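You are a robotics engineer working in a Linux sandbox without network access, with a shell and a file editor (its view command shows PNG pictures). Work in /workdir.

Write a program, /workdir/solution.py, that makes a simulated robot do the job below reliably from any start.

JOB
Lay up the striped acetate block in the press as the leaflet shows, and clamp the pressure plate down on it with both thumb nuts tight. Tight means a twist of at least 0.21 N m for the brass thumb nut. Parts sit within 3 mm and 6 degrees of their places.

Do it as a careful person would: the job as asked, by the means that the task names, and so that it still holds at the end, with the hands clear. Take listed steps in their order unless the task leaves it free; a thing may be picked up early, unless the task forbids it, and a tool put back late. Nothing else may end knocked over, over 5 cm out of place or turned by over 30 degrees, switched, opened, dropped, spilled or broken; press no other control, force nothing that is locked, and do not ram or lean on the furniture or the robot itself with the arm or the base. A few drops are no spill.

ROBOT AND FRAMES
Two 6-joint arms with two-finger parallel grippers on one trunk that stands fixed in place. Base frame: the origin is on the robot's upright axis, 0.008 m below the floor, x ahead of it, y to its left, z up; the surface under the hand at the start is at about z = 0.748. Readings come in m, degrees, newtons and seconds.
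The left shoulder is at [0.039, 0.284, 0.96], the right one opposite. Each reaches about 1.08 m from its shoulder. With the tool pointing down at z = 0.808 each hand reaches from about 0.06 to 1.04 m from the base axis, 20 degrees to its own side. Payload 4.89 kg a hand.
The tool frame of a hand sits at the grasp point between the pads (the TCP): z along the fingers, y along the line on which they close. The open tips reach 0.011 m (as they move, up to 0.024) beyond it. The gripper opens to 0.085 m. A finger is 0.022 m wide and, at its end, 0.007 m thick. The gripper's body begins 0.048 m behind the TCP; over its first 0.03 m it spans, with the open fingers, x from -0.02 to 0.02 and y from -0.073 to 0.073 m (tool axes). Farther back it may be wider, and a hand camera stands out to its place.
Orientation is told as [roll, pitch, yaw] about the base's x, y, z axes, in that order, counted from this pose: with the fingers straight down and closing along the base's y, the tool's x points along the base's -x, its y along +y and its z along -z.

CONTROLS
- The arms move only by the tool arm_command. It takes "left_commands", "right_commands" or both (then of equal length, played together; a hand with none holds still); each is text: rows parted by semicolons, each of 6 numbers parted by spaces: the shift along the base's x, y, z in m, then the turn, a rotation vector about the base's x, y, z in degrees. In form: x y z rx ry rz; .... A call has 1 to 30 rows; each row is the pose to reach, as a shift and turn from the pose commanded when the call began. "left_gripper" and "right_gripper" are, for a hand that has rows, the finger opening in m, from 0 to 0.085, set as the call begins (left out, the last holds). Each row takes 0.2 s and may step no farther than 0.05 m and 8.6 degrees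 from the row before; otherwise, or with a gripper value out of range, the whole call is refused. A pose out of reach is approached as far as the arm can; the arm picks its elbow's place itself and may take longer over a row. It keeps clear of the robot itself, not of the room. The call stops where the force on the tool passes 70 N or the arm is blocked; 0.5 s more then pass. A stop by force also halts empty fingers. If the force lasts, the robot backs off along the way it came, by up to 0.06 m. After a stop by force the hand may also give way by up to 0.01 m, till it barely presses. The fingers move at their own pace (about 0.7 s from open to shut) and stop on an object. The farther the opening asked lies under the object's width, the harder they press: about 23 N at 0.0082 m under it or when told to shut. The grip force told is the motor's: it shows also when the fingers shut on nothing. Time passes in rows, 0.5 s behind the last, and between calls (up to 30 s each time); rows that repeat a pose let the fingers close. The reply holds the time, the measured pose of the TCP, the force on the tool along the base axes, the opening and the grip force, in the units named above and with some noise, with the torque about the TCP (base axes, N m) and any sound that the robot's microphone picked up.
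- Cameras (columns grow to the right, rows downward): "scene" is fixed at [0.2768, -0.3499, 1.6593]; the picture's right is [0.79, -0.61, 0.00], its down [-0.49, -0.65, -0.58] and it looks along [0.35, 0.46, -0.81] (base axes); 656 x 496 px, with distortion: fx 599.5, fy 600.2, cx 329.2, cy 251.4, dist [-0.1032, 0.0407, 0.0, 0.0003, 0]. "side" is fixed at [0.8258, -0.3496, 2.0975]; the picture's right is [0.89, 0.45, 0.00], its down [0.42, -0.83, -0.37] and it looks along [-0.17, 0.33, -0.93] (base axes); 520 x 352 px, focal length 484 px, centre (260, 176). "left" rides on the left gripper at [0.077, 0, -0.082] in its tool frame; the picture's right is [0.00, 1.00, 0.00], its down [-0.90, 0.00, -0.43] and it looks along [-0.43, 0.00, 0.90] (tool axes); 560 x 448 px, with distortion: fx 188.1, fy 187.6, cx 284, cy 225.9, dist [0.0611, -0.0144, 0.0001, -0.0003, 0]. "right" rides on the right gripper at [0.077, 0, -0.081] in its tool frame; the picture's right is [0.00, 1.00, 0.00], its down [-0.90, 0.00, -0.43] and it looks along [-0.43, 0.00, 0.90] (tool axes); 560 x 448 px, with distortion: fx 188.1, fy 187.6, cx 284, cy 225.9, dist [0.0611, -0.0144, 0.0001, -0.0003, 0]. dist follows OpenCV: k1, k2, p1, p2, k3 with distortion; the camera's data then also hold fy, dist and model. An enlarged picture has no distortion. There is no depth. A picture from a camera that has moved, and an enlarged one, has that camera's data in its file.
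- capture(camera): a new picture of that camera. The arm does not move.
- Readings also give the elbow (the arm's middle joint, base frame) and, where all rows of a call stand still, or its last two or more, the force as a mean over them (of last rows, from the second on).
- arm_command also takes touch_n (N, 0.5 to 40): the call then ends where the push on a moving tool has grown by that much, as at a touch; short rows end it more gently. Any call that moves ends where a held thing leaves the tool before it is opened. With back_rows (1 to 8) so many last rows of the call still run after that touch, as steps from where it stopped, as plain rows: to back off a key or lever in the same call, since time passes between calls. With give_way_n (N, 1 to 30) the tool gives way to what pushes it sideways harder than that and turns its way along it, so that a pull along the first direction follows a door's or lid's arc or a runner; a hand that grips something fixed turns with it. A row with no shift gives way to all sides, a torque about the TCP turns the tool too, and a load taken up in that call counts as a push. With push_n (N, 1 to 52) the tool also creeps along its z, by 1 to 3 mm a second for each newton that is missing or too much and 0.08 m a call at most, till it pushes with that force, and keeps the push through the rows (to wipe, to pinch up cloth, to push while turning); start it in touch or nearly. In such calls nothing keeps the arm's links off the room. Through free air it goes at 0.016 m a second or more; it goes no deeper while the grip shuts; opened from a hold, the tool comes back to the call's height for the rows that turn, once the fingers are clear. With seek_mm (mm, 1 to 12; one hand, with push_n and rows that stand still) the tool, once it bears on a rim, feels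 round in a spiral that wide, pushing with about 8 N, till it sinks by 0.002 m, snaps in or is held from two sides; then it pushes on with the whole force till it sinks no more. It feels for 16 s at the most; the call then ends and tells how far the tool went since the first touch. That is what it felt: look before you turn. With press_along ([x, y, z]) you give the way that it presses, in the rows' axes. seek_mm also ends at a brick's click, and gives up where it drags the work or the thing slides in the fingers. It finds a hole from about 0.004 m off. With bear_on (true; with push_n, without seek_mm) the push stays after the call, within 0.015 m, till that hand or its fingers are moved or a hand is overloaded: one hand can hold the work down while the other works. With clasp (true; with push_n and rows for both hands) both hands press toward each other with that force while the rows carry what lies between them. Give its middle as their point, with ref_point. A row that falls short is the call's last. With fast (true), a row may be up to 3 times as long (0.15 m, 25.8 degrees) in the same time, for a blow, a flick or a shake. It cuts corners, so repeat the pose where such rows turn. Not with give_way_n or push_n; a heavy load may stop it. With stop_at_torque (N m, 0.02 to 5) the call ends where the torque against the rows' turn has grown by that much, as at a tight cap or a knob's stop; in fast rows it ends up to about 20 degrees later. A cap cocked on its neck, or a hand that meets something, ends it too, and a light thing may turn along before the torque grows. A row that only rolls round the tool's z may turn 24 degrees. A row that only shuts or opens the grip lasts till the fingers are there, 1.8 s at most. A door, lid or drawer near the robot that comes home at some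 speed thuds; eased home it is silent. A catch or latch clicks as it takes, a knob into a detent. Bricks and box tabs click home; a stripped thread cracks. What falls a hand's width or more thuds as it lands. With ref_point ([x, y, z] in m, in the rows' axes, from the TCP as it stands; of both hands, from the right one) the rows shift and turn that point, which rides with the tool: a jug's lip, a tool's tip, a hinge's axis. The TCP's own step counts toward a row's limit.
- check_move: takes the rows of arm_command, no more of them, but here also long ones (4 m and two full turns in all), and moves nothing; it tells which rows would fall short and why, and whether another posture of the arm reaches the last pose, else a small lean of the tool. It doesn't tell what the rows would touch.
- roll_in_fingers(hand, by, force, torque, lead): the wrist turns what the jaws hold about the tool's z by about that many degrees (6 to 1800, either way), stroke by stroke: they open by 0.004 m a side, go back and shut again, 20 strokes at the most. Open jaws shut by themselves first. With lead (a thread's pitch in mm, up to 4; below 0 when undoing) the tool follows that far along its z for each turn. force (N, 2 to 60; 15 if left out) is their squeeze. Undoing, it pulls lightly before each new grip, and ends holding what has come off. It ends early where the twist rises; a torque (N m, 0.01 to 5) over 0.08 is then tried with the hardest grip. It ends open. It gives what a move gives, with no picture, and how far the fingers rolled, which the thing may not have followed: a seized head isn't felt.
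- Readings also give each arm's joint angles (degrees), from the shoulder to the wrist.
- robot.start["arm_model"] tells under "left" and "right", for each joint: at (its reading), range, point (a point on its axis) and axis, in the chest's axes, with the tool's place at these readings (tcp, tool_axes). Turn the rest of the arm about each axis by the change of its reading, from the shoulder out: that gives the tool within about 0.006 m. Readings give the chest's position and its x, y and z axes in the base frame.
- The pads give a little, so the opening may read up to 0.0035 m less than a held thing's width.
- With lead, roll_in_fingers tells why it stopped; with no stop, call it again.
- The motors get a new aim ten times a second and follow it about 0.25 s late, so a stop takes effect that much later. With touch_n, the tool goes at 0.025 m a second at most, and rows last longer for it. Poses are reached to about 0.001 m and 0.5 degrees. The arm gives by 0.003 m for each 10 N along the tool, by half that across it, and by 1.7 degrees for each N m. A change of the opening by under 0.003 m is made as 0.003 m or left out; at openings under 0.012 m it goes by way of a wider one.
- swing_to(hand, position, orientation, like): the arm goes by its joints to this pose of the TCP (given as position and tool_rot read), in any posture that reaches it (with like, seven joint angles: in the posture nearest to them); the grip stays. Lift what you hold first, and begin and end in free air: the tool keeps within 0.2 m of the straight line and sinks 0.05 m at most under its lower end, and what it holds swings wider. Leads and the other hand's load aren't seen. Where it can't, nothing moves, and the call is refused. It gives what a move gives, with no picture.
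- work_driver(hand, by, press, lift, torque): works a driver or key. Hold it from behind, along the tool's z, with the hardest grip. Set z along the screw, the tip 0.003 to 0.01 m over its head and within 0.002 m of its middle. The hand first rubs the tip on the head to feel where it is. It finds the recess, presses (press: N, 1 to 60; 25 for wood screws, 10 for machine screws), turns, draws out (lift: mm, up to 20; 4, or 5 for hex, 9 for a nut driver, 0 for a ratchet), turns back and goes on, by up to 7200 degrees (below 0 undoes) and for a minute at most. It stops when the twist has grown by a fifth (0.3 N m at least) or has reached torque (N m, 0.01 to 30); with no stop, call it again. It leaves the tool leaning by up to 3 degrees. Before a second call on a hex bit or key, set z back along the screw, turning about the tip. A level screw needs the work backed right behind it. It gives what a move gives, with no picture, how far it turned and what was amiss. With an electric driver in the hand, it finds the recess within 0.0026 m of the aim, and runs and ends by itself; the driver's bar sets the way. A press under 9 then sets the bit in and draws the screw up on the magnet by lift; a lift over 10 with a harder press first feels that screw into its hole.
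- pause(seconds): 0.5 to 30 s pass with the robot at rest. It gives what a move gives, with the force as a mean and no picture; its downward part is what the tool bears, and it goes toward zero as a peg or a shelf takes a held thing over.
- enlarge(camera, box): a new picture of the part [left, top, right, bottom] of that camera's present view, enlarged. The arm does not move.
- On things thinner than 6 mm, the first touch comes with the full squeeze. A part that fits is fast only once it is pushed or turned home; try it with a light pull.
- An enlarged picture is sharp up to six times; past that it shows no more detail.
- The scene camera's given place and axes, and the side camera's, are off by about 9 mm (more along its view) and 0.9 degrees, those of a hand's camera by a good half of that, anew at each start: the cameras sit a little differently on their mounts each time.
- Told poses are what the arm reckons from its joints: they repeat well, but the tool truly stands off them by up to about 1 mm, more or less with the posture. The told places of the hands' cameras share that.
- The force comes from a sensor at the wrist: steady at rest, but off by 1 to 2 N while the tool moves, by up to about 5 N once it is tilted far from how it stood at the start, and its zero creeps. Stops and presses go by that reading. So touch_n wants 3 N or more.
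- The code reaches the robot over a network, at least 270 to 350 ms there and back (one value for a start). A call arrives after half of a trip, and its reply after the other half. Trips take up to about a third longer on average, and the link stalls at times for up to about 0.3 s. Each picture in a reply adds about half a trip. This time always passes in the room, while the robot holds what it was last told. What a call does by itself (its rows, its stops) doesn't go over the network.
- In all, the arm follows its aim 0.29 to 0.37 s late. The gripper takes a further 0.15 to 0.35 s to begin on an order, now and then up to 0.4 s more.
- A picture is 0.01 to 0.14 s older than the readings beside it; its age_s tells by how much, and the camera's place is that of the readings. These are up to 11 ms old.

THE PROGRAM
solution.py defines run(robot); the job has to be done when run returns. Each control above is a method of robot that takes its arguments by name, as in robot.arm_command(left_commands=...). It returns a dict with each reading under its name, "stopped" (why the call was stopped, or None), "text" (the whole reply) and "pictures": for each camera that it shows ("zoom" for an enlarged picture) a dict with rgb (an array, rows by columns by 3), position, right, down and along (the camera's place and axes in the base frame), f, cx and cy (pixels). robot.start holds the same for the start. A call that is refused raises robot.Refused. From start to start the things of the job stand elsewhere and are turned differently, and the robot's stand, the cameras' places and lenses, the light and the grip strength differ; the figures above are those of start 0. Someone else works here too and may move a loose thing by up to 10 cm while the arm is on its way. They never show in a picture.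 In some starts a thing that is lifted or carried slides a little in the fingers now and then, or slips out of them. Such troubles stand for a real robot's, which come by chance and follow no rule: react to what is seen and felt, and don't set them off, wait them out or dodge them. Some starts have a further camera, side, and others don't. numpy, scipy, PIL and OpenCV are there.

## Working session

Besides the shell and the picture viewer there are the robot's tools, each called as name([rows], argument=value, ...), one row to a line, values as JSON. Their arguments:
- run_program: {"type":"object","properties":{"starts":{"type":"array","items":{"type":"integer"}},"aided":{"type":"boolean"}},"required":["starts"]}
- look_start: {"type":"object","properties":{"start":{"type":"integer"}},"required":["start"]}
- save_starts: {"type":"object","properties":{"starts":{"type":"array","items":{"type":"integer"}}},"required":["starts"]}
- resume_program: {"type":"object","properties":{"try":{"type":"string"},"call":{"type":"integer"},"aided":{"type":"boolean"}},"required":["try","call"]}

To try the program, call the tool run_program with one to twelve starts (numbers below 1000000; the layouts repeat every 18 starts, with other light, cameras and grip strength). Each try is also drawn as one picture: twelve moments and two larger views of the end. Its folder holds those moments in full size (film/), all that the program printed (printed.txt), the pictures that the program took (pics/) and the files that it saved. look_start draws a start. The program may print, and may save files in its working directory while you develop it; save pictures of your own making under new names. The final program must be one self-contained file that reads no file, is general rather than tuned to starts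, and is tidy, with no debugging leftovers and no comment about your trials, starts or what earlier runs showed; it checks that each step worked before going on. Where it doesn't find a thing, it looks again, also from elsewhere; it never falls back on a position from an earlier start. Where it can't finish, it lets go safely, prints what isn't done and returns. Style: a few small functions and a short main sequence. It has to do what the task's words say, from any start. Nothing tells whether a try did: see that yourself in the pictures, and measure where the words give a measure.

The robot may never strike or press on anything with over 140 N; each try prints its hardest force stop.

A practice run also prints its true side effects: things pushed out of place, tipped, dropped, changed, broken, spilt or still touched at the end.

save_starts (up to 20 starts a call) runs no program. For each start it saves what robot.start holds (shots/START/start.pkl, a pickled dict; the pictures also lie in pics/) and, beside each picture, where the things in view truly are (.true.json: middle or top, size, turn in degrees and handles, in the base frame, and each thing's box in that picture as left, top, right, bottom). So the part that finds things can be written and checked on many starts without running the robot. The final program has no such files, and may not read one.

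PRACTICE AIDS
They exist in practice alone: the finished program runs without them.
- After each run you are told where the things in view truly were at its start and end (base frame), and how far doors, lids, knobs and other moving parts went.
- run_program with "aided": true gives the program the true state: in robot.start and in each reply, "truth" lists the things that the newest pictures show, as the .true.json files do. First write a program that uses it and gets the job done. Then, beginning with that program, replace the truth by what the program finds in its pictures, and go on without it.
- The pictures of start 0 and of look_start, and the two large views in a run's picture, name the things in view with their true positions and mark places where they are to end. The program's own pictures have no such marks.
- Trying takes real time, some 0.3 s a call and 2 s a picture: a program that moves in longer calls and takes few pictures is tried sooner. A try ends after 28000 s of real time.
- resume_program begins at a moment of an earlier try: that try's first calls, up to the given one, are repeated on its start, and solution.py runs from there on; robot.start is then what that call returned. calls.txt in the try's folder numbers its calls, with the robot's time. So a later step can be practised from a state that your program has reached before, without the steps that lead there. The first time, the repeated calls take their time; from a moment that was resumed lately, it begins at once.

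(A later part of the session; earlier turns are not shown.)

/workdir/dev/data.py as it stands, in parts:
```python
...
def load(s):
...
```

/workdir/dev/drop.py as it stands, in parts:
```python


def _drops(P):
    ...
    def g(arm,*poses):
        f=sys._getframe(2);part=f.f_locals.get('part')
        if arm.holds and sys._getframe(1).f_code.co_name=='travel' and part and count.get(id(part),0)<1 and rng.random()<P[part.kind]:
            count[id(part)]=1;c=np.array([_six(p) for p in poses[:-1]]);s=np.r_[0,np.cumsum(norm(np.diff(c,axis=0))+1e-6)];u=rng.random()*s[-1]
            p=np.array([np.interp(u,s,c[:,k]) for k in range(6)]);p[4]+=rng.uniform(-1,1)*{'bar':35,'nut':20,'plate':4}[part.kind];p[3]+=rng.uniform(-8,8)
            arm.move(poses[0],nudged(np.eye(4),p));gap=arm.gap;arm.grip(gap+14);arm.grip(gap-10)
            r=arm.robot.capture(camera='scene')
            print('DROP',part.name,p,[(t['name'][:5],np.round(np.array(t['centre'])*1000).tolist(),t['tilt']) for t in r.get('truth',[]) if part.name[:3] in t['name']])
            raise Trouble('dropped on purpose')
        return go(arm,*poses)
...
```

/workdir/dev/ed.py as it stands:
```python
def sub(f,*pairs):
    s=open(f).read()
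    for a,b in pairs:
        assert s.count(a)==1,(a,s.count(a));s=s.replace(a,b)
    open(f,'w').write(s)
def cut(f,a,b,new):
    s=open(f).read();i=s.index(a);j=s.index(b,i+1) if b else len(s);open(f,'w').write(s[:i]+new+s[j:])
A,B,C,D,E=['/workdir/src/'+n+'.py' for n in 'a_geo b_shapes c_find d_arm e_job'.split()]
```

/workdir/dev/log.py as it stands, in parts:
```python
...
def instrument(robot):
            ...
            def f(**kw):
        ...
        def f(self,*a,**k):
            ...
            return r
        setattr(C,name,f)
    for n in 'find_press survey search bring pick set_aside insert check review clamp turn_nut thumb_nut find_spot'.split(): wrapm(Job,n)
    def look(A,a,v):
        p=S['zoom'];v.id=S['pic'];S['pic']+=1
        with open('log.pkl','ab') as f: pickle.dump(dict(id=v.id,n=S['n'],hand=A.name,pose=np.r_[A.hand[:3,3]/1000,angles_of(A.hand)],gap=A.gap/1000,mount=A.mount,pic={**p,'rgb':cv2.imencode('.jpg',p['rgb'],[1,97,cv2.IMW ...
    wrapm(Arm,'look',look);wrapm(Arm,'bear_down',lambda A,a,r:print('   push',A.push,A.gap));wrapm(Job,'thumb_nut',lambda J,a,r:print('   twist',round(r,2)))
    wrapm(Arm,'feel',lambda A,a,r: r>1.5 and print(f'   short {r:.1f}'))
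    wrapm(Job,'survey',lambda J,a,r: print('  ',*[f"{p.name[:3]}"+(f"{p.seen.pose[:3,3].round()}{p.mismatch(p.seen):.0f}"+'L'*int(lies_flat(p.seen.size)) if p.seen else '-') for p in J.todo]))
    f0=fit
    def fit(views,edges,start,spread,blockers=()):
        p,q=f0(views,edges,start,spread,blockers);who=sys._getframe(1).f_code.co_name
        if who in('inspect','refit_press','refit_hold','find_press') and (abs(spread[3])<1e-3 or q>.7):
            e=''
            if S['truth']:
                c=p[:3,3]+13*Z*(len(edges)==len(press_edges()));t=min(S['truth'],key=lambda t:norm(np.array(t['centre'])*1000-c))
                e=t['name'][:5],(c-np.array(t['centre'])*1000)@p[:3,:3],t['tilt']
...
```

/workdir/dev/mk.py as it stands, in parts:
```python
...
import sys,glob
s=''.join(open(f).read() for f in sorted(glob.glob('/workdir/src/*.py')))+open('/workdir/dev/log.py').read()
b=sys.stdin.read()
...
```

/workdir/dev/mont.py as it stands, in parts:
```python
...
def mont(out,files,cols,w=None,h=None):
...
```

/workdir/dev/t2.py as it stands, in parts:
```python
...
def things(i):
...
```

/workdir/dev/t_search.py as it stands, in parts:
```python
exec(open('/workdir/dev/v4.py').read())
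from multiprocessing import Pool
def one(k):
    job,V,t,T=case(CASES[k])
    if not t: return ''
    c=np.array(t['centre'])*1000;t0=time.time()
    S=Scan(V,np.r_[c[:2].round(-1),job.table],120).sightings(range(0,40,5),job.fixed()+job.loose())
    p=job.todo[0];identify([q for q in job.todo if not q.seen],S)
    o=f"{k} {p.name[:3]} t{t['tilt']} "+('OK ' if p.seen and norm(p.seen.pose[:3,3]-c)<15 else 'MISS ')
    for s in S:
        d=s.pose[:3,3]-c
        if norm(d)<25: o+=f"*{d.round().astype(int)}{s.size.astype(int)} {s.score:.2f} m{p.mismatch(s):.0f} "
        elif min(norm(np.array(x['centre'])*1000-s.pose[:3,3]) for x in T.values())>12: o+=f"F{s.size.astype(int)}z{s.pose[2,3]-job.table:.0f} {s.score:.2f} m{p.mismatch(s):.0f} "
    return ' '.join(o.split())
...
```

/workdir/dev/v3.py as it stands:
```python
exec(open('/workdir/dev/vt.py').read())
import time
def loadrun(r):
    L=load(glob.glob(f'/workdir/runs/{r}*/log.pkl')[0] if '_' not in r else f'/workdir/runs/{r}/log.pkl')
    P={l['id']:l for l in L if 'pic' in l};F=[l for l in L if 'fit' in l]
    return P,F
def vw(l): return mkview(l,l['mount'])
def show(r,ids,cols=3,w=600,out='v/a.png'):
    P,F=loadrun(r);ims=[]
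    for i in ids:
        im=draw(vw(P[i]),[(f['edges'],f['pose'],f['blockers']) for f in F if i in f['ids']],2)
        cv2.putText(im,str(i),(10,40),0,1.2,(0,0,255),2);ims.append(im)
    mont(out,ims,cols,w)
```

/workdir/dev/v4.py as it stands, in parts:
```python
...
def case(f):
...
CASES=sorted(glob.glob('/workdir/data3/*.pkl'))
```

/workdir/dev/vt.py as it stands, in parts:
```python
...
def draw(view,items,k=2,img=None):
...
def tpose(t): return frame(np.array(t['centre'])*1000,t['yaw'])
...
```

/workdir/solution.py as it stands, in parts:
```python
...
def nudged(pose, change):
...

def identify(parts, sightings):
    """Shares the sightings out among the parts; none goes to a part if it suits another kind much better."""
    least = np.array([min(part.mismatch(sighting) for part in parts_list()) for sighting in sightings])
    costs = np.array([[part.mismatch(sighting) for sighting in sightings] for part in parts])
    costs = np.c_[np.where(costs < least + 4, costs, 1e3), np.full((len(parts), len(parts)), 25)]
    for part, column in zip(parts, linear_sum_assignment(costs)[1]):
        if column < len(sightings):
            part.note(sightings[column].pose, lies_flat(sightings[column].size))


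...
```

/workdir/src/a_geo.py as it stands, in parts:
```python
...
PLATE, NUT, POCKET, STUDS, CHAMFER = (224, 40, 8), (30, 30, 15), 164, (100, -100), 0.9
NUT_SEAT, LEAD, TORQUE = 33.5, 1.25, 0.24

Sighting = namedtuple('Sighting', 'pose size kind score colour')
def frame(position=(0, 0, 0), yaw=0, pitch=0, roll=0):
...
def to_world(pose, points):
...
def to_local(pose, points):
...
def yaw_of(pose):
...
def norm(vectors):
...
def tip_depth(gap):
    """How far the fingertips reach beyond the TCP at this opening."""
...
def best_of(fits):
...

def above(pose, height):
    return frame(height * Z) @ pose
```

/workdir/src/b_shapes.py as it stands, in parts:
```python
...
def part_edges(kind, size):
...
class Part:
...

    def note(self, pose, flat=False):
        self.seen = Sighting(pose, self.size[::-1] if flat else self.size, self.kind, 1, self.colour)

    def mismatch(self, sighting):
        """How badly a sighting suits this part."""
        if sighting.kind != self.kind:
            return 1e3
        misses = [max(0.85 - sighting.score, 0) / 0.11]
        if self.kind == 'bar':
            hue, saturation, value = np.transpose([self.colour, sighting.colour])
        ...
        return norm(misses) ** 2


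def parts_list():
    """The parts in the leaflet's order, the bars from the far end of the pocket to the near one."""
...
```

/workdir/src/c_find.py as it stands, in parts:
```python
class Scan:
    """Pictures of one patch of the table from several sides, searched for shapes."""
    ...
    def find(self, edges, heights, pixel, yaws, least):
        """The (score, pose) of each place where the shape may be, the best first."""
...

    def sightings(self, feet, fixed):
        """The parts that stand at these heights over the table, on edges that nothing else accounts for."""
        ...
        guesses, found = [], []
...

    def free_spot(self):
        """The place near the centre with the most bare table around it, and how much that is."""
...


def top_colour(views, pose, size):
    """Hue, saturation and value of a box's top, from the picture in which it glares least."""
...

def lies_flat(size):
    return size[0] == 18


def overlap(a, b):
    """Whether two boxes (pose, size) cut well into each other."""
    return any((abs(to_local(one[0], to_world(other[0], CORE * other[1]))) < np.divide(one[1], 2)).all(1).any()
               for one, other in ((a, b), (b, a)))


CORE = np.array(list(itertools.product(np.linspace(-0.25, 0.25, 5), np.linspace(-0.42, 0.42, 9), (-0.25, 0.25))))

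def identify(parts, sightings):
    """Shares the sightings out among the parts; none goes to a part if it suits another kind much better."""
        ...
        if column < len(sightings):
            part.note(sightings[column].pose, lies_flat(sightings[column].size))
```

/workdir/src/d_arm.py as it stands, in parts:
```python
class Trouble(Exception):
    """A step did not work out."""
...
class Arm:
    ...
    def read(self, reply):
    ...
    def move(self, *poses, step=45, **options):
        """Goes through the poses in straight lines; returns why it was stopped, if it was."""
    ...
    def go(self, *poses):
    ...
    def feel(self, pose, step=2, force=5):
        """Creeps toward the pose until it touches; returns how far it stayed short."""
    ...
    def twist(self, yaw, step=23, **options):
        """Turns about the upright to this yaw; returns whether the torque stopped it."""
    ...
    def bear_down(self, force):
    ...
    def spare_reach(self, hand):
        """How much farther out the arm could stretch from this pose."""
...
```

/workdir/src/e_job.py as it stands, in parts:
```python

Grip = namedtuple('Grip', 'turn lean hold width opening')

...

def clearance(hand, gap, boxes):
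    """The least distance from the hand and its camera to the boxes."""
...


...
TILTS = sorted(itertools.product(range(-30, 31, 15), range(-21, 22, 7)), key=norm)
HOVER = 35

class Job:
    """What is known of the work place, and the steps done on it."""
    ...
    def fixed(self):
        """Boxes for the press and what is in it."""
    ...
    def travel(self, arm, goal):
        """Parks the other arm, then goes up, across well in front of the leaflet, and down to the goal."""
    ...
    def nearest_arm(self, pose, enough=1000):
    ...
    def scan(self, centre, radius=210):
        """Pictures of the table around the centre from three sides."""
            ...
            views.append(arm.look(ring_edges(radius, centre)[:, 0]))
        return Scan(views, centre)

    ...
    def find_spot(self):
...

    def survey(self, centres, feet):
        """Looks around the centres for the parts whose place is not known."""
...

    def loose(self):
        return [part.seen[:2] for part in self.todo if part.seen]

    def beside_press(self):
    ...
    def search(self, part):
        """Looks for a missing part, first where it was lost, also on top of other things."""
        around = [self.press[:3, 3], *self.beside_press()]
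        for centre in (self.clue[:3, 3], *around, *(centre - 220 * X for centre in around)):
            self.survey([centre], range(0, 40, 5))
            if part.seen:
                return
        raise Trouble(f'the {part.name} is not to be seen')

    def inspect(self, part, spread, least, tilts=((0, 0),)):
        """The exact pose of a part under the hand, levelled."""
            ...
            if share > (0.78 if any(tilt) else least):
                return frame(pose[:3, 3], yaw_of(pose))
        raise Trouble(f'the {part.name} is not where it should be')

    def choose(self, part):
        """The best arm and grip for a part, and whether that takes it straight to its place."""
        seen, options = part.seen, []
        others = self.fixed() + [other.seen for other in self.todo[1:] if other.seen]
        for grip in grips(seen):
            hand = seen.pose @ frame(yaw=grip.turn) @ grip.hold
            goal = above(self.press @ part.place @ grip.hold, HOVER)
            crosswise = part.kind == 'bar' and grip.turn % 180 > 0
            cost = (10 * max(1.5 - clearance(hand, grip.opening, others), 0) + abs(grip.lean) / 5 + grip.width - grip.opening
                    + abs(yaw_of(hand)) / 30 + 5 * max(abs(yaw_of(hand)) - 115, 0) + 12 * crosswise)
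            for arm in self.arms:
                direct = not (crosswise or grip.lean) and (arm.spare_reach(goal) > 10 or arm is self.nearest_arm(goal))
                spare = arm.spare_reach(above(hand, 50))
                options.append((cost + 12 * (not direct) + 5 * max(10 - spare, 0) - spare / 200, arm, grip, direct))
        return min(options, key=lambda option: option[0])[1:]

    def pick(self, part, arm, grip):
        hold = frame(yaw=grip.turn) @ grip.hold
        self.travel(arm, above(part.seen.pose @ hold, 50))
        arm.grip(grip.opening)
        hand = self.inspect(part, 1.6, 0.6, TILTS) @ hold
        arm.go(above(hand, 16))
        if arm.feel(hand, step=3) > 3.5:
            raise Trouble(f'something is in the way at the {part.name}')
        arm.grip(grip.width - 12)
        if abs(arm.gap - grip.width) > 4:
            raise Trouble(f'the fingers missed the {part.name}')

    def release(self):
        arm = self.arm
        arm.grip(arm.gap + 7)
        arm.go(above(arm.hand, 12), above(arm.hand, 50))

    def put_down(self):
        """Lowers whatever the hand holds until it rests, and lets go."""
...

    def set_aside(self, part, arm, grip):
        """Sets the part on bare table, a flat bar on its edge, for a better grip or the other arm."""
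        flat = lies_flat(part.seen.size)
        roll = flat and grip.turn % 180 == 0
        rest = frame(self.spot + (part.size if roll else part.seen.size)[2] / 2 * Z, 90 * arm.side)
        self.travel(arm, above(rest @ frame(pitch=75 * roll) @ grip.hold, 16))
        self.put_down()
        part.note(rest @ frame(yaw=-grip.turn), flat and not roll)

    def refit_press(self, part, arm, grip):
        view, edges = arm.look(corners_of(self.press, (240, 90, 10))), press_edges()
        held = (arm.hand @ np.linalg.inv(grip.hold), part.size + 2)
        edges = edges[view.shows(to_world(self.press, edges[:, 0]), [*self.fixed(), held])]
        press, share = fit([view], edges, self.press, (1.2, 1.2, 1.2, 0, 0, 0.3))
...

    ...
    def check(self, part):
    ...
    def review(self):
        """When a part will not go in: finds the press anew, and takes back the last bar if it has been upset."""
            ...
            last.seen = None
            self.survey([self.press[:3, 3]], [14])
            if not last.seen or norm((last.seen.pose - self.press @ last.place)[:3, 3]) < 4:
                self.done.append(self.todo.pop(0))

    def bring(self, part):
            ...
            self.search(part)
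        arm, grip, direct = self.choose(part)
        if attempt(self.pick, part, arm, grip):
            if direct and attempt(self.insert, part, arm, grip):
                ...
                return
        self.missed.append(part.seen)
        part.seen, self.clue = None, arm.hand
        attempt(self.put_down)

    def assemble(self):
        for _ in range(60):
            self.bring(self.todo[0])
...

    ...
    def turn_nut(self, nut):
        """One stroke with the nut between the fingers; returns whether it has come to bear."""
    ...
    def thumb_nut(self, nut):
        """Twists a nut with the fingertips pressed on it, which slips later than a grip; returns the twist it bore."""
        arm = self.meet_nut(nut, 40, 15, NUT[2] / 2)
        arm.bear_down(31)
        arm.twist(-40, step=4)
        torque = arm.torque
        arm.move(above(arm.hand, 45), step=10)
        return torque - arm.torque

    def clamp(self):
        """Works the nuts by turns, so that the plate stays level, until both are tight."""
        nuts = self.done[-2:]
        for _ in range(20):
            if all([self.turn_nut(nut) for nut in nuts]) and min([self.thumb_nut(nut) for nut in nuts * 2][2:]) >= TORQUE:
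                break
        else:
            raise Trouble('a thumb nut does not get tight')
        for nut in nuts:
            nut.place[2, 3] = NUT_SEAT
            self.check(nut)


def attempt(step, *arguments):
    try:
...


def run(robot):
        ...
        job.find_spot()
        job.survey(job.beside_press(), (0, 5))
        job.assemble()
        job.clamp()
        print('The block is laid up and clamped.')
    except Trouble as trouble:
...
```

```bash
cd /workdir && python3 - <<'E'
exec(open('dev/ed.py').read())
cut(B,"    def note(","    def mismatch",'''    def note(self, pose, size=None, score=1):
        """Remembers where the part is; a rough size tells which way up, the score how sure that is."""
        size = self.size if size is None else np.sort(self.size)[np.argsort(np.argsort(size))]
        self.seen = Sighting(pose, size, self.kind, score, self.colour)

''')
sub(A,("def above(pose, height):","def levelled(pose):\n    return frame(pose[:3, 3], yaw_of(pose))\n\n\ndef above(pose, height):"))
cut(C,"    def sightings(","    def free_spot",'''    def guesses(self, foot):
        """The parts that may stand this high over the table, the likelier ways up scoring higher."""
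        shapes = [('nut', NUT, 0, 1, [0], 0.5), ('plate', PLATE, 0, 2, range(-90, 90, 2), 0.5)]
        shapes += [('bar', size, handicap, 1, range(-90, 90, 5), 0.36) for w in (10, 12, 14, 16)
                   for size, handicap in (((w, 50, 18), 0), ((18, 50, w), 0.06), ((18, w, 50), 0.16))]
        self.layers.clear()
        for kind, size, handicap, *search in shapes:
            height = self.centre[2] + size[2] / 2 + foot + RESTS * (kind == 'plate' and foot == TRAY)
            for score, pose in self.find(part_edges(kind, size), [height], *search):
                yield Sighting(pose, np.array(size, float), kind, score - handicap, None)

    def sightings(self, fixed, strewn):
        """The parts on edges that nothing else accounts for; strewn ones may lie aslant and on top of the fixed boxes."""
        feet, tilt, found = range(0, 40 if strewn else TRAY + 1, TRAY), 5 * strewn, []
        for guess in sorted((guess for foot in feet for guess in self.guesses(foot)), key=lambda guess: -guess.score):
            if is_borne(guess, fixed) and not any(overlap(guess, other) for other in fixed + found):
                taken = [(other[0], np.add(other[1], (3, 3, 0))) for other in fixed + found]
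                stouter = guess.size + 2 * (guess.size < 16) * (guess.kind == 'bar')
                pose, share, size = best_of((*fit(self.views, part_edges(guess.kind, size), guess.pose, (1, 1, 2, tilt, tilt, 2), taken), size)
                                            for size in (guess.size, stouter))
                if share > 0.55 and not any(overlap((pose, size), other) for other in found):
                    found.append(Sighting(levelled(pose), size, guess.kind, (guess.score + share) / 2, top_colour(self.views, pose, size)))
        return found

''')
cut(C,"def lies_flat(","def overlap(",'''def is_borne(box, others):
    """Whether a box is low enough to lie on a tray, or has one of the others right under it."""
    sunk = [(above(box.pose, -depth), box.size + (10, 10, 0)) for depth in (8, 14)]
    return any(overlap(low, other) for low in sunk for other in others)


''')
sub(C,("part.note(sightings[column].pose, lies_flat(sightings[column].size))","part.note(*sightings[column][:2], sightings[column].score)"))
cut(C,"def is_borne(","def overlap(",'')
sub(C,("            if is_borne(guess, fixed) and not any(","            if self.is_borne(guess, fixed) and not any("),
("    def sightings(self",'''    def is_borne(self, guess, fixed):
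        """Whether it is low enough to lie on a tray, or has one of the fixed boxes right under it."""
        sole = to_world(guess.pose, (CORE * (2, 1, 0) - Z / 2) * guess.size - 5 * Z)
        return sole[0, 2] <= self.centre[2] + TRAY + 1 + RESTS * (guess.kind == 'plate') or any(holds_any(box, sole) for box in fixed)

    def sightings(self'''),
("""    return any((abs(to_local(one[0], to_world(other[0], CORE * other[1]))) < np.divide(one[1], 2)).all(1).any()
               for one, other in ((a, b), (b, a)))
""","""    return any(holds_any(one, to_world(other[0], CORE * other[1])) for one, other in ((a, b), (b, a)))
"""),("def overlap(a, b):","""def holds_any(box, points):
    return (abs(to_local(box[0], points)) < np.divide(box[1], 2)).all(1).any()


def overlap(a, b):"""),
("CORE = np.array(list(itertools.product(np.linspace(-0.25, 0.25, 5), np.linspace(-0.42, 0.42, 9), (-0.25, 0.25))))",
 "CORE = np.array(list(itertools.product(np.linspace(-0.25, 0.25, 5), np.linspace(-0.42, 0.42, 9), (-0.25, 0.25))))"))
sub(A,("NUT_SEAT, LEAD, TORQUE = 33.5, 1.25, 0.24","NUT_SEAT, LEAD, TORQUE, TRAY, RESTS = 33.5, 1.25, 0.24, 5, 10"))
cut(E,"Grip = namedtuple","def clearance",'''Grip = namedtuple('Grip', 'turn lean hold size opening rolls score')


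def grips(seen):
    """Ways to take a part, turned so that the jaws close along its y; hold is the hand's pose on it.

    A leaning grip can roll a fallen bar upright; one across a bar gauges which way up it is."""
    turns = range(0, 360, {'bar': 90, 'plate': 180, 'nut': 30}[seen.kind])
    for turn, lean, spare in itertools.product(turns, (0, -20, 20), (8, 5) if seen.kind == 'bar' else (12, 6)):
        size = seen.size[[1, 0, 2]] if turn % 180 else seen.size
        tips = (size[0] / 2 - 12.5) * X if size[1] == 50 else -3 * Z
        opening = max(size[1], 18 * (seen.score < SURE)) + spare
        yield Grip(turn, lean, frame(tips, pitch=lean) @ frame(tip_depth(size[1]) * Z), size, opening,
                   lean < 0 and size[0] == 18, 1 if size[1] <= 18 else seen.score)


''')
sub(E,("HOVER = 35","HOVER, SURE = 35, 0.72"),("return frame(pose[:3, 3], yaw_of(pose))","return levelled(pose)"),
("        return Scan(views, centre)","        return Scan(views, centre, min(8 * (radius // 8 + 4), 240))"),
("job.survey(job.beside_press(), (0, 5))","job.survey(job.beside_press(), strewn=False)"))
cut(E,"    def survey(","    def loose",'''    def survey(self, centres, radius=210, strewn=True):
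        """Looks around the centres for the parts whose place is not known."""
        found = []
        for centre in centres:
            found += self.scan(centre, radius).sightings(self.fixed() + self.loose() + found, strewn)
        found = [seen for seen in found if sum(overlap(seen, miss) for miss, _ in self.missed) < 5]
        identify([part for part in self.todo if not part.seen], found)

''')
sub(E,("""            self.survey([centre], range(0, 40, 5))
            if part.seen:
                return
""","""            self.survey([centre])
            if part.seen:
                centre, part.seen = part.seen.pose[:3, 3], None
                self.survey([centre], int(max(part.size) / 2 + 70))
            if part.seen:
                return
"""),('"""Looks for a missing part, first where it was lost, also on top of other things."""','"""Looks for a missing part, first where it was lost, and makes sure of it with a closer look."""'))
cut(E,"    def choose(","    def release",'''    def choose(self, part):
        """The best arm and grip for a part, and whether that takes it straight to its place."""
        others, options = self.fixed() + self.loose()[1:], []
        for grip in grips(part.seen):
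            hand = part.seen.pose @ frame(yaw=grip.turn) @ grip.hold
            goal = above(self.press @ part.place @ grip.hold, HOVER)
            doubtful = part.kind == 'bar' and grip.score < SURE
            ready = all(grip.size == part.size) and not grip.lean and not doubtful
            cost = (10 * max(1.5 - clearance(hand, grip.opening, others), 0) + abs(grip.lean) / 5 - min(grip.opening - grip.size[1], 12)
                    + abs(yaw_of(hand)) / 30 + 5 * max(abs(yaw_of(hand)) - 115, 0)
                    + 12 * (grip.size[1] <= 18) + 16 * (grip.size[2] != part.size[2] and not grip.rolls) + 32 * doubtful
                    + 12 * sum(np.allclose(hand, miss, atol=(0.3, 0.3, 0.3, 10)) for _, miss in self.missed))
            for arm in self.arms:
                direct = ready and (arm.spare_reach(goal) > 10 or arm is self.nearest_arm(goal))
                spare = arm.spare_reach(above(hand, 50))
                options.append((cost + 12 * (not direct) + 5 * max(10 - spare, 0) - spare / 200, arm, grip, direct))
        return min(options, key=lambda option: option[0])[1:]

    def pick(self, part, arm, grip):
        hold = frame(yaw=grip.turn) @ grip.hold
        self.missed.append((part.seen, part.seen.pose @ hold))
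        self.travel(arm, above(part.seen.pose @ hold, 50))
        arm.grip(grip.opening)
        hand = self.inspect(part, 1.6, 0.6, TILTS) @ hold
        arm.go(above(hand, grip.size[2] / 2 + 10))
        if arm.feel(hand, step=3) > 3.5:
            raise Trouble(f'something is in the way at the {part.name}')
        arm.grip(grip.size[1] - 12)
        if not arm.holds or min(abs(arm.gap - part.size)) > 2.5:
            raise Trouble(f'the fingers missed the {part.name}')
        self.missed.pop()

''')
cut(E,"    def set_aside(","    def refit_press",'''    def set_aside(self, part, arm, grip):
        """Sets the part on bare table, for a better grip or the other arm."""
        size = grip.size.copy()
        if size[1] <= 18:
            size[size <= 18] = part.size[0] + 18 - arm.gap
            size[1] = arm.gap
        size = size[::-1] if grip.rolls else size
        rest = frame(self.spot + size[2] / 2 * Z, 90 * arm.side)
        self.travel(arm, above(rest @ frame(pitch=75 * grip.rolls) @ grip.hold, 16))
        self.put_down()
        part.note(rest, size, grip.score)

''')
sub(E,("""            self.survey([self.press[:3, 3]], [14])
            if not last.seen or norm((last.seen.pose - self.press @ last.place)[:3, 3]) < 4:
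""","""            self.survey([(self.press @ last.place)[:3, 3]], 95)
            if not last.seen or norm((last.seen.pose - self.press @ last.place)[:3, 3]) < 4 and last.seen.size[2] == 18:
"""),("""        arm, grip, direct = self.choose(part)
""","""        if any(norm(pose[:3, 3] - self.spot) < 100 for pose, _ in self.loose()[1:]):
            self.find_spot()
        arm, grip, direct = self.choose(part)
"""),("        self.missed.append(part.seen)\n",""),("for _ in range(60):","for _ in range(80):"),
("""        arm.bear_down(31)
        arm.twist(-40, step=4)
        torque = arm.torque
        arm.move(above(arm.hand, 45), step=10)
        return torque - arm.torque
""","""        zero, clear = arm.torque, arm.hand[:3, 3] + 40 * Z
        arm.bear_down(31)
        arm.twist(-40, step=4)
        torque = arm.torque - zero
        if arm.move(frame(clear, -40), step=10):
            arm.move(frame(clear, -40), step=10)
        return torque
"""))
cut(E,"    def clamp(","def attempt",'''    def clamp(self):
        """Works the nuts by turns, so that the plate stays level, until both are tight."""
        nuts = self.done[-2:]
        for _ in range(16):
            if all([self.turn_nut(nut) for nut in nuts]) and min([self.thumb_nut(nut) for nut in nuts * 2][2:]) >= TORQUE:
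                break
        else:
            raise Trouble('a thumb nut does not get tight')
        for nut in nuts:
            nut.place[2, 3] = NUT_SEAT
            self.check(nut)


''')
sub(E,("        job.clamp()\n","        if not attempt(job.clamp):\n            job.review()\n            job.clamp()\n"))
sub('dev/log.py',("+'L'*int(lies_flat(p.seen.size))","+'L'*int(p.seen.size[2]!=p.size[2])"),("{p.mismatch(p.seen):.0f}","{p.seen.score*100:.0f}"))
sub('dev/t_search.py',("sightings(range(0,40,5),job.fixed()+job.loose())","sightings(job.fixed()+job.loose(),True)"))
E
time OMP_NUM_THREADS=1 OPENBLAS_NUM_THREADS=1 python3 dev/t_search.py
```

```text
0 tea t0 OK *[0 1 0][10 50 18] 0.71 m4 F[12 50 18]z45 0.61 m352
1 bro t90 OK *[0 1 0][18 50 14] 0.86 m1 F[12 50 18]z43 0.63 m20
2 bro t90 OK *[0 1 0][18 50 12] 0.77 m3
3 cre t90 OK *[ 1 1 -1][18 50 12] 0.78 m4 *[ 1 -1 10][18 50 14] 0.51 m19
4 ora t90 OK *[ 1 0 -1][18 50 12] 0.88 m1 F[12 50 18]z30 0.55 m34 F[10 50 18]z33 0.59 m663
5 tea t90 OK *[1 0 0][18 50 14] 0.74 m6 F[10 50 18]z23 0.50 m833
6 red t90 OK F[16 50 18]z38 0.67 m29 *[ 1 0 -1][18 50 12] 0.76 m1 F[12 50 18]z44 0.60 m27 F[12 50 18]z40 0.58 m51
7 red t90 OK *[ 1 0 -1][18 50 12] 0.85 m1
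8 tea t90 OK *[ 0 1 -1][18 50 10] 0.86 m1 F[14 50 18]z36 0.48 m648 *[ 0 0 10][18 50 14] 0.47 m17
9 ora t90 OK F[10 50 18]z41 0.70 m22 *[ 1 1 -2][18 50 14] 0.79 m4 F[16 50 18]z41 0.66 m12 F[10 50 18]z45 0.61 m30 F[16 50 18]z45 0.57 m276 F[10 50 18]z49 0.68 m7 F[10 50 18]z45 0.49 m30 F[18 12 50]z45 0.39 m103
10 bla t170 OK *[0 1 0][14 50 18] 0.78 m5 F[14 50 18]z22 0.52 m95
11 bro t90 OK *[ 0 0 -1][18 50 14] 0.81 m4 F[12 50 18]z48 0.53 m27 F[18 50 14]z27 0.46 m42
12 cre t90 OK *[ 1 0 -1][18 50 10] 0.72 m2 *[-1 2 12][14 50 18] 0.56 m20
13 pre t0 OK *[0 0 0][224 40 8] 0.82 m0 F[10 50 18]z14 0.51 m1000
14 pre t0 MISS F[224 40 8]z18 0.72 m1 F[12 50 18]z17 0.52 m1000
15 bla t171 OK *[0 0 0][14 50 18] 0.73 m2 F[10 50 18]z22 0.56 m101
16 pre t0 OK *[1 1 1][224 40 8] 0.78 m0
17 thu t177 OK *[ 2 -1 -3][30 30 15] 0.60 m5
21 bla t90 OK *[-2 1 -1][18 50 14] 0.86 m1 F[10 50 18]z28 0.51 m73
22 cre t90 OK *[-1 -1 -1][18 50 12] 0.59 m8 F[10 50 18]z33 0.49 m28 F[12 50 18]z29 0.49 m42 F[16 50 18]z31 0.49 m39
23 ora t169 OK *[-2 -1 -1][12 50 18] 0.78 m1 F[10 50 18]z42 0.50 m55 F[12 50 18]z40 0.50 m20 F[14 50 18]z44 0.49 m66
24 red t90 OK F[10 50 18]z42 0.62 m58 *[-1 -1 0][18 12 50] 0.73 m2 F[12 50 18]z39 0.54 m23 F[10 50 18]z40 0.54 m45 F[12 50 18]z39 0.56 m26 F[10 50 18]z39 0.54 m812 F[10 50 18]z38 0.47 m51
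25 red t90 OK *[-1 -1 -1][18 50 12] 0.81 m1
26 tea t90 OK *[-1 0 -2][18 50 12] 0.72 m6 *[-3 0 11][14 50 18] 0.54 m17 F[10 50 18]z38 0.53 m14 F[12 50 18]z39 0.53 m666 F[18 50 14]z34 0.51 m30 F[10 50 18]z38 0.50 m631 F[12 50 18]z27 0.46 m41
27 ora t90 OK *[-1 -1 -1][18 50 12] 0.78 m3 F[10 50 18]z39 0.57 m701 F[10 50 18]z39 0.54 m454 F[10 50 18]z40 0.57 m16 F[10 50 18]z39 0.54 m48 F[18 50 10]z35 0.54 m201 F[18 50 14]z43 0.53 m51 F[12 50 18]z26 0.50 m56
28 ora t180 OK *[-2 0 0][12 50 18] 0.84 m4
29 bla t90 OK *[-1 0 -1][18 50 16] 0.75 m5 *[ -1 -17 3][12 50 18] 0.48 m14
30 cre t90 OK *[0 0 1][18 50 12] 0.77 m2
31 cre t90 OK *[-1 1 -1][18 50 12] 0.78 m2
32 ora t90 OK *[ 0 1 -3][18 50 12] 0.82 m1 F[14 50 18]z19 0.51 m620 *[-1 -1 11][10 50 18] 0.55 m11 F[18 50 12]z22 0.44 m23
33 ora t90 OK *[ 0 0 -2][18 50 12] 0.87 m1 *[ 1 0 11][16 50 18] 0.63 m12 F[16 50 18]z34 0.53 m74 F[10 50 18]z35 0.53 m18
34 bro t90 OK *[-1 -2 -1][18 50 14] 0.90 m1
35 ora t90 OK *[ 0 1 -1][18 50 14] 0.76 m3
36 tea t115 OK *[ 0 -2 -5][14 50 18] 0.60 m11 F[14 50 18]z43 0.50 m48
37 bla t0 OK *[-1 -2 -1][12 50 18] 0.80 m3 F[10 50 18]z24 0.50 m90
38 bro t180 OK *[-2 0 -1][14 50 18] 0.89 m2 F[16 50 18]z41 0.60 m32 F[16 50 18]z42 0.51 m14
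39 cre t107 OK *[ 0 -1 -2][18 50 14] 0.64 m13 F[18 50 12]z34 0.50 m62
40 bla t90 OK *[-6 -2 5][16 50 18] 0.53 m11 F[12 50 18]z33 0.47 m42
real	2m35.721s
user	4m35.208s
sys	0m7.794s
```

```bash
cd /workdir && python3 - <<'E'
exec(open('dev/ed.py').read())
sub(C,("kind, score - handicap, None)","kind, score - handicap - max(foot - TRAY, 0) / 150, None)"),
("                if share > 0.55 and not any(","                if share > max(0.55, 1 - guess.score) and not any("),
('the likelier ways up scoring higher','the likelier places and ways up scoring higher'))
exec(open('/workdir/dev/v4.py').read())
job,V,t,T=case(CASES[14]);c=np.array(t['centre'])*1000
sc=Scan(V,np.r_[c[:2].round(-1),job.table],160)
e=part_edges('plate',PLATE);P=tpose(t)
for z in (15,18,20):
    print([(round(float(s),2),to_local(P,p[:3,3]).round()) for s,p in sc.find(e,[job.table+z],2,range(-90,90,2),.5)[:3]])
print([ (dx,round(fit(V,e,P@frame(dx*X),(1,1,2,5,5,2))[1],2)) for dx in (-30,0,30)])
mont('v/a.png',[draw(v,[(e,P)]) for v in V],3,520)
E
```

```text
[(0.66, array([ -3., -28.,  -5.]))]
[(0.73, array([ -1., -30.,  -2.])), (0.55, array([ 3., 12., -2.]))]
[(0.7, array([  1., -30.,   0.])), (0.55, array([ 5., 13.,  0.]))]
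[(-30, np.float64(0.21)), (0, np.float64(0.22)), (30, np.float64(0.16))]
```

View /workdir/v/a.png

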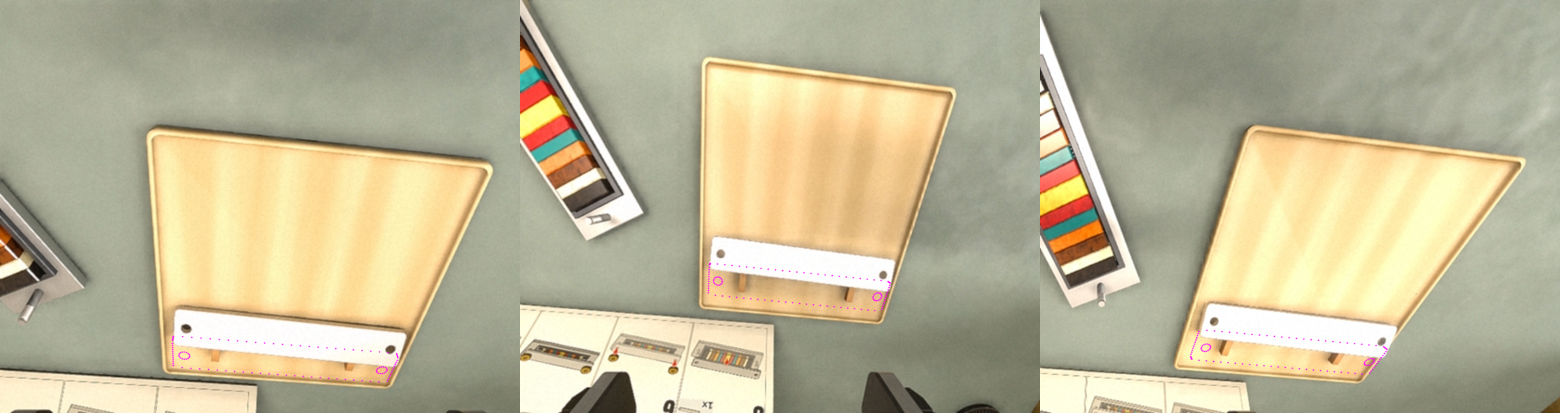

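```bash
cd /workdir && cat > dev/t_first.py <<'E'
exec(open('/workdir/dev/v3.py').read())
from multiprocessing import Pool
import re,resource
def one(r):
    P,F=loadrun(r);L=open(f'runs/{r}/out.txt').read()
    n=int(re.search(r'survey #(\d+)',L)[1]);m=int(re.search(r'bring #(\d+)',L)[1])
    V=[vw(p) for p in P.values() if p['n']>n][:6];s=pickle.load(open(f'runs/{r}/state{m}.pkl','rb'))
    job=Job.__new__(Job);vars(job).update(s['st']);job.done,job.todo,job.missed=[],parts_list(),[]
    it=iter((V[:3],V[3:]));job.scan=lambda c,r:Scan(next(it),np.r_[c[:2],job.table])
    job.survey([job.press[:3,3]+(15,260*k,0) for k in(1,-1)],strewn=False)
    return r[4:]+' '+' '.join('-' if not p.seen else f"{p.seen.score*100:.0f}"+'L'*int(p.seen.size[2]!=p.size[2])+'!'*all(norm(x[0][:3,3]-p.seen.pose[:3,3])>4 for q,x in zip(job.todo,s['seen']) if x and q.name==p.name) for p in job.todo)+f' {resource.getrusage(0).ru_maxrss>>10}MB'
with Pool(2) as P: print('\n'.join(P.map(one,[f[5:-8] for f in sorted(glob.glob('runs/02[04]_*/log.pkl')+glob.glob('runs/017_start4*/log.pkl'))])))
E
time OMP_NUM_THREADS=1 OPENBLAS_NUM_THREADS=1 python3 dev/t_first.py
```

```text
start40 88 79 82 83 90 90 76 90 80 87 88 68 90 75 85 84 477MB
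start45 88 69 84 80 84 85 58 76 86 74 90 63 82 73 80 80 477MB
start0 77 79 90 82 89 85 78 84 90 90 87 70 88 66 79 78 469MB
start12 86 61 70 89 89 90 75 78 90 88 90 76 92 71 84 82 487MB
start13 88 71 89 85 94 82 85 88 79 89 77 68 93 75 81 81 509MB
start15 85 71 85 87 84 80 74 88 82 87 86 68 88 73 79 78 525MB
start2 81 73 87 80 91 84 81 90 72 84 92 65 78 69 83 83 516MB
start37 77 65 82 87 81 88 75 69 87 81 84 77 77 76 80 80 527MB
start5 92 76 89 90 85 79 77 83 85 83 90 65 86 68 84 84 525MB
start9 86 74 78 86 89 79 65 88 87 87 91 64 90 75 83 82 525MB
start10 87 78 81 88 85 83 70 91 92 81 85 73 88 74 81 80 744MB
start15 85 66 81 88 82 80 73 86 82 86 84 63 87 74 80 78 744MB
start3 79 69 85 83 88 82 77 88 77 88 82 66 79 69 83 82 525MB
start6 85 78 89 81 89 87 77 82 81 83 83 65 87 73 85 83 1088MB
start7 86 68 91 85 89 85 69 79 74 81 78 69 86 68 79 77 1431MB
start8 92 75 90 84 76 84 77 78 93 84 74 68 85 73 81 81 1431MB
real	1m59.937s
user	3m41.476s
sys	0m12.457s
```

```bash
cd /workdir && python3 - <<'E'
exec(open('dev/ed.py').read())
sub(C,("def identify(parts, sightings):","def identify(parts, sightings, strewn):"),("sightings[column].score)","sightings[column].score if strewn else 1)"))
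sub(E,("if not part.seen], found)","if not part.seen], found, strewn)"),("35, 0.72","35, 0.75"))
sub('dev/drop.py',("for p in poses[:-1]]","for p in (poses if f.f_code.co_name=='insert' else poses[:-1])]"),("u=rng.random()*s[-1]","u=rng.random()**.6*s[-1]"),
("{'bar':35,'nut':20,'plate':4}[part.kind]","{'bar':30,'nut':12,'plate':4}[part.kind]"),
("arm.move(poses[0],nudged(np.eye(4),p))","arm.move(*[q for q,v in zip(poses,s) if v<=u],nudged(np.eye(4),p))"))
E
(cat src/*.py dev/log.py dev/drop.py; echo "_drops(dict(bar=.7,plate=.7,nut=.7))") > solution.py; python3 -m pyflakes solution.py 2>/dev/null | head; cat src/*.py | wc -l
```

```text
822
```

run_program(starts=[3,6,7,8,15], aided=true)

```text
start 3: the program ran to its end; ended at 6117 s after 3269 calls; force stops 0; side effects: none; picture: runs/029_start3/film.png
truly, at the start (base frame, m): acetate press middle [0.685, 0.106, 0.773], turned -40.0 degrees; black acetate bar middle [0.581, -0.209, 0.76], turned -96.0 degrees; cream acetate bar middle [0.596, 0.391, 0.76], turned -91.0 degrees; brown acetate bar middle [0.661, -0.214, 0.76], turned -92.0 degrees; orange acetate bar middle [0.677, 0.435, 0.76], turned -93.0 degrees; teal acetate bar middle [0.598, 0.482, 0.76], turned -91.0 degrees; red acetate bar middle [0.571, -0.054, 0.76], turned -71.0 degrees; yellow acetate bar middle [0.686, 0.29, 0.76], turned -128.0 degrees; red acetate bar middle [0.597, 0.437, 0.76], turned -91.0 degrees; teal acetate bar middle [0.668, -0.094, 0.76], turned -92.0 degrees; orange acetate bar middle [0.665, 0.386, 0.76], turned 94.0 degrees; brown acetate bar middle [0.596, 0.345, 0.76], turned -91.0 degrees; cream acetate bar middle [0.669, -0.056, 0.76], turned -124.0 degrees; black acetate bar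 middle [0.645, -0.143, 0.76], turned 161.0 degrees; pressure plate middle [0.761, 0.388, 0.765], turned -91.0 degrees; brass thumb nut middle [0.752, -0.119, 0.758], turned -94.0 degrees
truly, at the end (base frame, m): acetate press middle [0.685, 0.106, 0.773], turned -40.0 degrees; black acetate bar middle [0.743, 0.058, 0.769], turned 140.0 degrees; cream acetate bar middle [0.733, 0.065, 0.769], turned 140.0 degrees; brown acetate bar middle [0.724, 0.073, 0.769], turned 140.0 degrees; orange acetate bar middle [0.714, 0.081, 0.769], turned 140.0 degrees; teal acetate bar middle [0.666, 0.121, 0.769], turned 140.0 degrees; red acetate bar middle [0.696, 0.096, 0.769], turned 140.0 degrees; yellow acetate bar middle [0.686, 0.105, 0.769], turned 140.0 degrees; red acetate bar middle [0.675, 0.114, 0.769], turned -40.0 degrees; teal acetate bar middle [0.706, 0.089, 0.769], turned 140.0 degrees; orange acetate bar middle [0.658, 0.129, 0.769], turned -40.0 degrees; brown acetate bar middle [0.646, 0.139, 0.767], turned -32.0 degrees; cream acetate bar middle [0.635, 0.147, 0.769], turned -40.0 degrees; black acetate bar middle [0.525, 0.125, 0.753], turned -92.0 degrees; pressure plate middle [0.759, 0.385, 0.765], turned -91.0 degrees; brass thumb nut middle [0.75, -0.118, 0.758], turned -94.0 degrees

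start 6: the program ran to its end; ended at 2834 s after 1116 calls; force stops 0; side effects: none; picture: runs/029_start6/film.png
truly, at the start (base frame, m): acetate press middle [0.828, 0.114, 0.76], turned 127.0 degrees; black acetate bar middle [0.734, -0.235, 0.747], turned -90.0 degrees; cream acetate bar middle [0.781, 0.302, 0.747], turned 98.0 degrees; brown acetate bar middle [0.814, -0.233, 0.747], turned -86.0 degrees; orange acetate bar middle [0.793, 0.423, 0.747], turned -89.0 degrees; teal acetate bar middle [0.711, 0.465, 0.747], turned -87.0 degrees; red acetate bar middle [0.81, -0.076, 0.747], turned -115.0 degrees; yellow acetate bar middle [0.708, 0.299, 0.747], turned -165.0 degrees; red acetate bar middle [0.713, 0.419, 0.747], turned -87.0 degrees; teal acetate bar middle [0.81, -0.113, 0.747], turned -86.0 degrees; orange acetate bar middle [0.798, 0.331, 0.747], turned -89.0 degrees; brown acetate bar middle [0.804, 0.384, 0.747], turned 85.0 degrees; cream acetate bar middle [0.768, -0.155, 0.747], turned 53.0 degrees; black acetate bar middle [0.822, -0.171, 0.747], turned -18.0 degrees; pressure plate middle [0.88, 0.381, 0.752], turned -87.0 degrees; brass thumb nut middle [0.896, -0.13, 0.746], turned -88.0 degrees
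truly, at the end (base frame, m): acetate press middle [0.828, 0.114, 0.76], turned 127.0 degrees; black acetate bar middle [0.783, 0.173, 0.756], turned 128.0 degrees; cream acetate bar middle [0.866, 0.064, 0.756], turned -53.0 degrees; brown acetate bar middle [0.859, 0.074, 0.756], turned -53.0 degrees; orange acetate bar middle [0.852, 0.084, 0.756], turned 127.0 degrees; teal acetate bar middle [0.813, 0.134, 0.756], turned -53.0 degrees; red acetate bar middle [0.838, 0.102, 0.756], turned 127.0 degrees; yellow acetate bar middle [0.829, 0.114, 0.756], turned 127.0 degrees; red acetate bar middle [0.821, 0.125, 0.756], turned -53.0 degrees; teal acetate bar middle [0.844, 0.093, 0.756], turned 127.0 degrees; orange acetate bar middle [0.807, 0.143, 0.756], turned -53.0 degrees; brown acetate bar middle [0.799, 0.154, 0.756], turned 127.0 degrees; cream acetate bar middle [0.791, 0.163, 0.756], turned 127.0 degrees; black acetate bar middle [0.873, 0.054, 0.756], turned -53.0 degrees; pressure plate middle [0.749, 0.104, 0.737], turned -55.0 degrees; brass thumb nut middle [0.896, -0.13, 0.746], turned -88.0 degrees

start 7: the program ran to its end; ended at 2514 s after 937 calls; force stops 0; side effects: none; picture: runs/029_start7/film.png
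truly, at the start (base frame, m): acetate press middle [0.677, 0.068, 0.764], turned -91.0 degrees; black acetate bar middle [0.612, -0.275, 0.751], turned -93.0 degrees; cream acetate bar middle [0.725, 0.322, 0.751], turned 97.0 degrees; brown acetate bar middle [0.692, -0.277, 0.751], turned -89.0 degrees; orange acetate bar middle [0.718, 0.367, 0.751], turned -94.0 degrees; teal acetate bar middle [0.64, 0.417, 0.751], turned -92.0 degrees; red acetate bar middle [0.619, -0.192, 0.751], turned 152.0 degrees; yellow acetate bar middle [0.615, 0.231, 0.751], turned 118.0 degrees; red acetate bar middle [0.638, 0.371, 0.751], turned -92.0 degrees; teal acetate bar middle [0.725, -0.111, 0.751], turned -76.0 degrees; orange acetate bar middle [0.7, 0.246, 0.751], turned -29.0 degrees; brown acetate bar middle [0.634, 0.279, 0.751], turned -92.0 degrees; cream acetate bar middle [0.753, -0.053, 0.746], turned 136.0 degrees; black acetate bar middle [0.693, -0.217, 0.751], turned -93.0 degrees; pressure plate middle [0.801, 0.318, 0.756], turned -92.0 degrees; brass thumb nut middle [0.779, -0.178, 0.749], turned -91.0 degrees
truly, at the end (base frame, m): acetate press middle [0.677, 0.068, 0.764], turned -91.0 degrees; black acetate bar middle [0.676, -0.007, 0.76], turned 89.0 degrees; cream acetate bar middle [0.676, 0.005, 0.76], turned -91.0 degrees; brown acetate bar middle [0.676, 0.017, 0.76], turned -91.0 degrees; orange acetate bar middle [0.678, 0.104, 0.76], turned -91.0 degrees; teal acetate bar middle [0.677, 0.092, 0.76], turned 89.0 degrees; red acetate bar middle [0.677, 0.053, 0.76], turned -91.0 degrees; yellow acetate bar middle [0.677, 0.067, 0.76], turned 89.0 degrees; red acetate bar middle [0.678, 0.081, 0.76], turned 89.0 degrees; teal acetate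 bar middle [0.677, 0.041, 0.76], turned -91.0 degrees; orange acetate bar middle [0.677, 0.03, 0.76], turned 89.0 degrees; brown acetate bar middle [0.678, 0.117, 0.76], turned 89.0 degrees; cream acetate bar middle [0.678, 0.129, 0.76], turned -91.0 degrees; black acetate bar middle [0.678, 0.141, 0.76], turned 89.0 degrees; pressure plate middle [0.626, 0.067, 0.751], turned 89.0 degrees; brass thumb nut middle [0.779, -0.178, 0.749], turned -91.0 degrees

start 8: the program ran to its end; ended at 2160 s after 843 calls; force stops 0; side effects: none; picture: runs/029_start8/film.png
truly, at the start (base frame, m): acetate press middle [0.652, 0.057, 0.776], turned 153.0 degrees; black acetate bar middle [0.603, -0.28, 0.763], turned -91.0 degrees; cream acetate bar middle [0.591, 0.32, 0.763], turned -89.0 degrees; brown acetate bar middle [0.683, -0.278, 0.763], turned -87.0 degrees; orange acetate bar middle [0.67, 0.368, 0.763], turned -91.0 degrees; teal acetate bar middle [0.589, 0.412, 0.763], turned -89.0 degrees; red acetate bar middle [0.607, -0.187, 0.763], turned 104.0 degrees; yellow acetate bar middle [0.584, 0.246, 0.763], turned -101.0 degrees; red acetate bar middle [0.59, 0.366, 0.763], turned -89.0 degrees; teal acetate bar middle [0.67, -0.159, 0.763], turned 61.0 degrees; orange acetate bar middle [0.702, 0.274, 0.763], turned 145.0 degrees; brown acetate bar middle [0.678, 0.176, 0.758], turned -101.0 degrees; cream acetate bar middle [0.586, -0.155, 0.763], turned -94.0 degrees; black acetate bar middle [0.697, -0.201, 0.763], turned -100.0 degrees; pressure plate middle [0.756, 0.324, 0.768], turned -89.0 degrees; brass thumb nut middle [0.766, -0.176, 0.762], turned -89.0 degrees
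truly, at the end (base frame, m): acetate press middle [0.652, 0.057, 0.776], turned 153.0 degrees; black acetate bar middle [0.718, 0.022, 0.772], turned 153.0 degrees; cream acetate bar middle [0.591, 0.087, 0.768], turned 125.0 degrees; brown acetate bar middle [0.606, 0.079, 0.772], turned -27.0 degrees; orange acetate bar middle [0.618, 0.074, 0.772], turned 153.0 degrees; teal acetate bar middle [0.675, 0.044, 0.772], turned -27.0 degrees; red acetate bar middle [0.638, 0.063, 0.772], turned 153.0 degrees; yellow acetate bar middle [0.651, 0.056, 0.771], turned 153.0 degrees; red acetate bar middle [0.665, 0.05, 0.772], turned -27.0 degrees; teal acetate bar middle [0.628, 0.068, 0.772], turned 153.0 degrees; orange acetate bar middle [0.685, 0.039, 0.772], turned 153.0 degrees; brown acetate bar middle [0.697, 0.033, 0.772], turned 153.0 degrees; cream acetate bar middle [0.708, 0.028, 0.772], turned 153.0 degrees; black acetate bar middle [0.697, -0.201, 0.763], turned -100.0 degrees; pressure plate middle [0.756, 0.324, 0.768], turned -89.0 degrees; brass thumb nut middle [0.766, -0.176, 0.762], turned -89.0 degrees

start 15: the program ran to its end; ended at 6343 s after 3000 calls; force stops 0; side effects: none; picture: runs/029_start15/film.png
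truly, at the start (base frame, m): acetate press middle [0.801, 0.144, 0.757], turned -145.0 degrees; black acetate bar middle [0.777, -0.187, 0.744], turned -86.0 degrees; cream acetate bar middle [0.712, 0.4, 0.744], turned -82.0 degrees; brown acetate bar middle [0.856, -0.179, 0.744], turned -82.0 degrees; orange acetate bar middle [0.785, 0.457, 0.744], turned -84.0 degrees; teal acetate bar middle [0.699, 0.491, 0.744], turned -82.0 degrees; red acetate bar middle [0.748, -0.03, 0.744], turned -111.0 degrees; yellow acetate bar middle [0.754, 0.312, 0.744], turned 1.0 degrees; red acetate bar middle [0.706, 0.446, 0.744], turned -82.0 degrees; teal acetate bar middle [0.816, -0.025, 0.744], turned -103.0 degrees; orange acetate bar middle [0.827, 0.411, 0.744], turned -174.0 degrees; brown acetate bar middle [0.779, 0.41, 0.744], turned -84.0 degrees; cream acetate bar middle [0.751, -0.126, 0.744], turned 44.0 degrees; black acetate bar middle [0.85, -0.119, 0.744], turned -86.0 degrees; pressure plate middle [0.875, 0.423, 0.749], turned -82.0 degrees; brass thumb nut middle [0.931, -0.071, 0.743], turned -84.0 degrees
truly, at the end (base frame, m): acetate press middle [0.801, 0.146, 0.757], turned -147.0 degrees; black acetate bar middle [0.739, 0.105, 0.753], turned -146.0 degrees; cream acetate bar middle [0.853, 0.181, 0.753], turned 33.0 degrees; brown acetate bar middle [0.844, 0.174, 0.753], turned -147.0 degrees; orange acetate bar middle [0.771, 0.126, 0.753], turned 33.0 degrees; teal acetate bar middle [0.78, 0.133, 0.753], turned 33.0 degrees; red acetate bar middle [0.79, 0.139, 0.753], turned 33.0 degrees; yellow acetate bar middle [0.802, 0.147, 0.753], turned -147.0 degrees; red acetate bar middle [0.814, 0.154, 0.753], turned 33.0 degrees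; teal acetate bar middle [0.823, 0.161, 0.753], turned 33.0 degrees; orange acetate bar middle [0.833, 0.167, 0.753], turned 33.0 degrees; brown acetate bar middle [0.76, 0.119, 0.753], turned 33.0 degrees; cream acetate bar middle [0.75, 0.112, 0.753], turned 33.0 degrees; black acetate bar middle [0.863, 0.188, 0.753], turned -147.0 degrees; pressure plate middle [0.801, 0.147, 0.766], turned 33.0 degrees; brass thumb nut middle [0.718, 0.091, 0.778], turned -157.0 degrees
```

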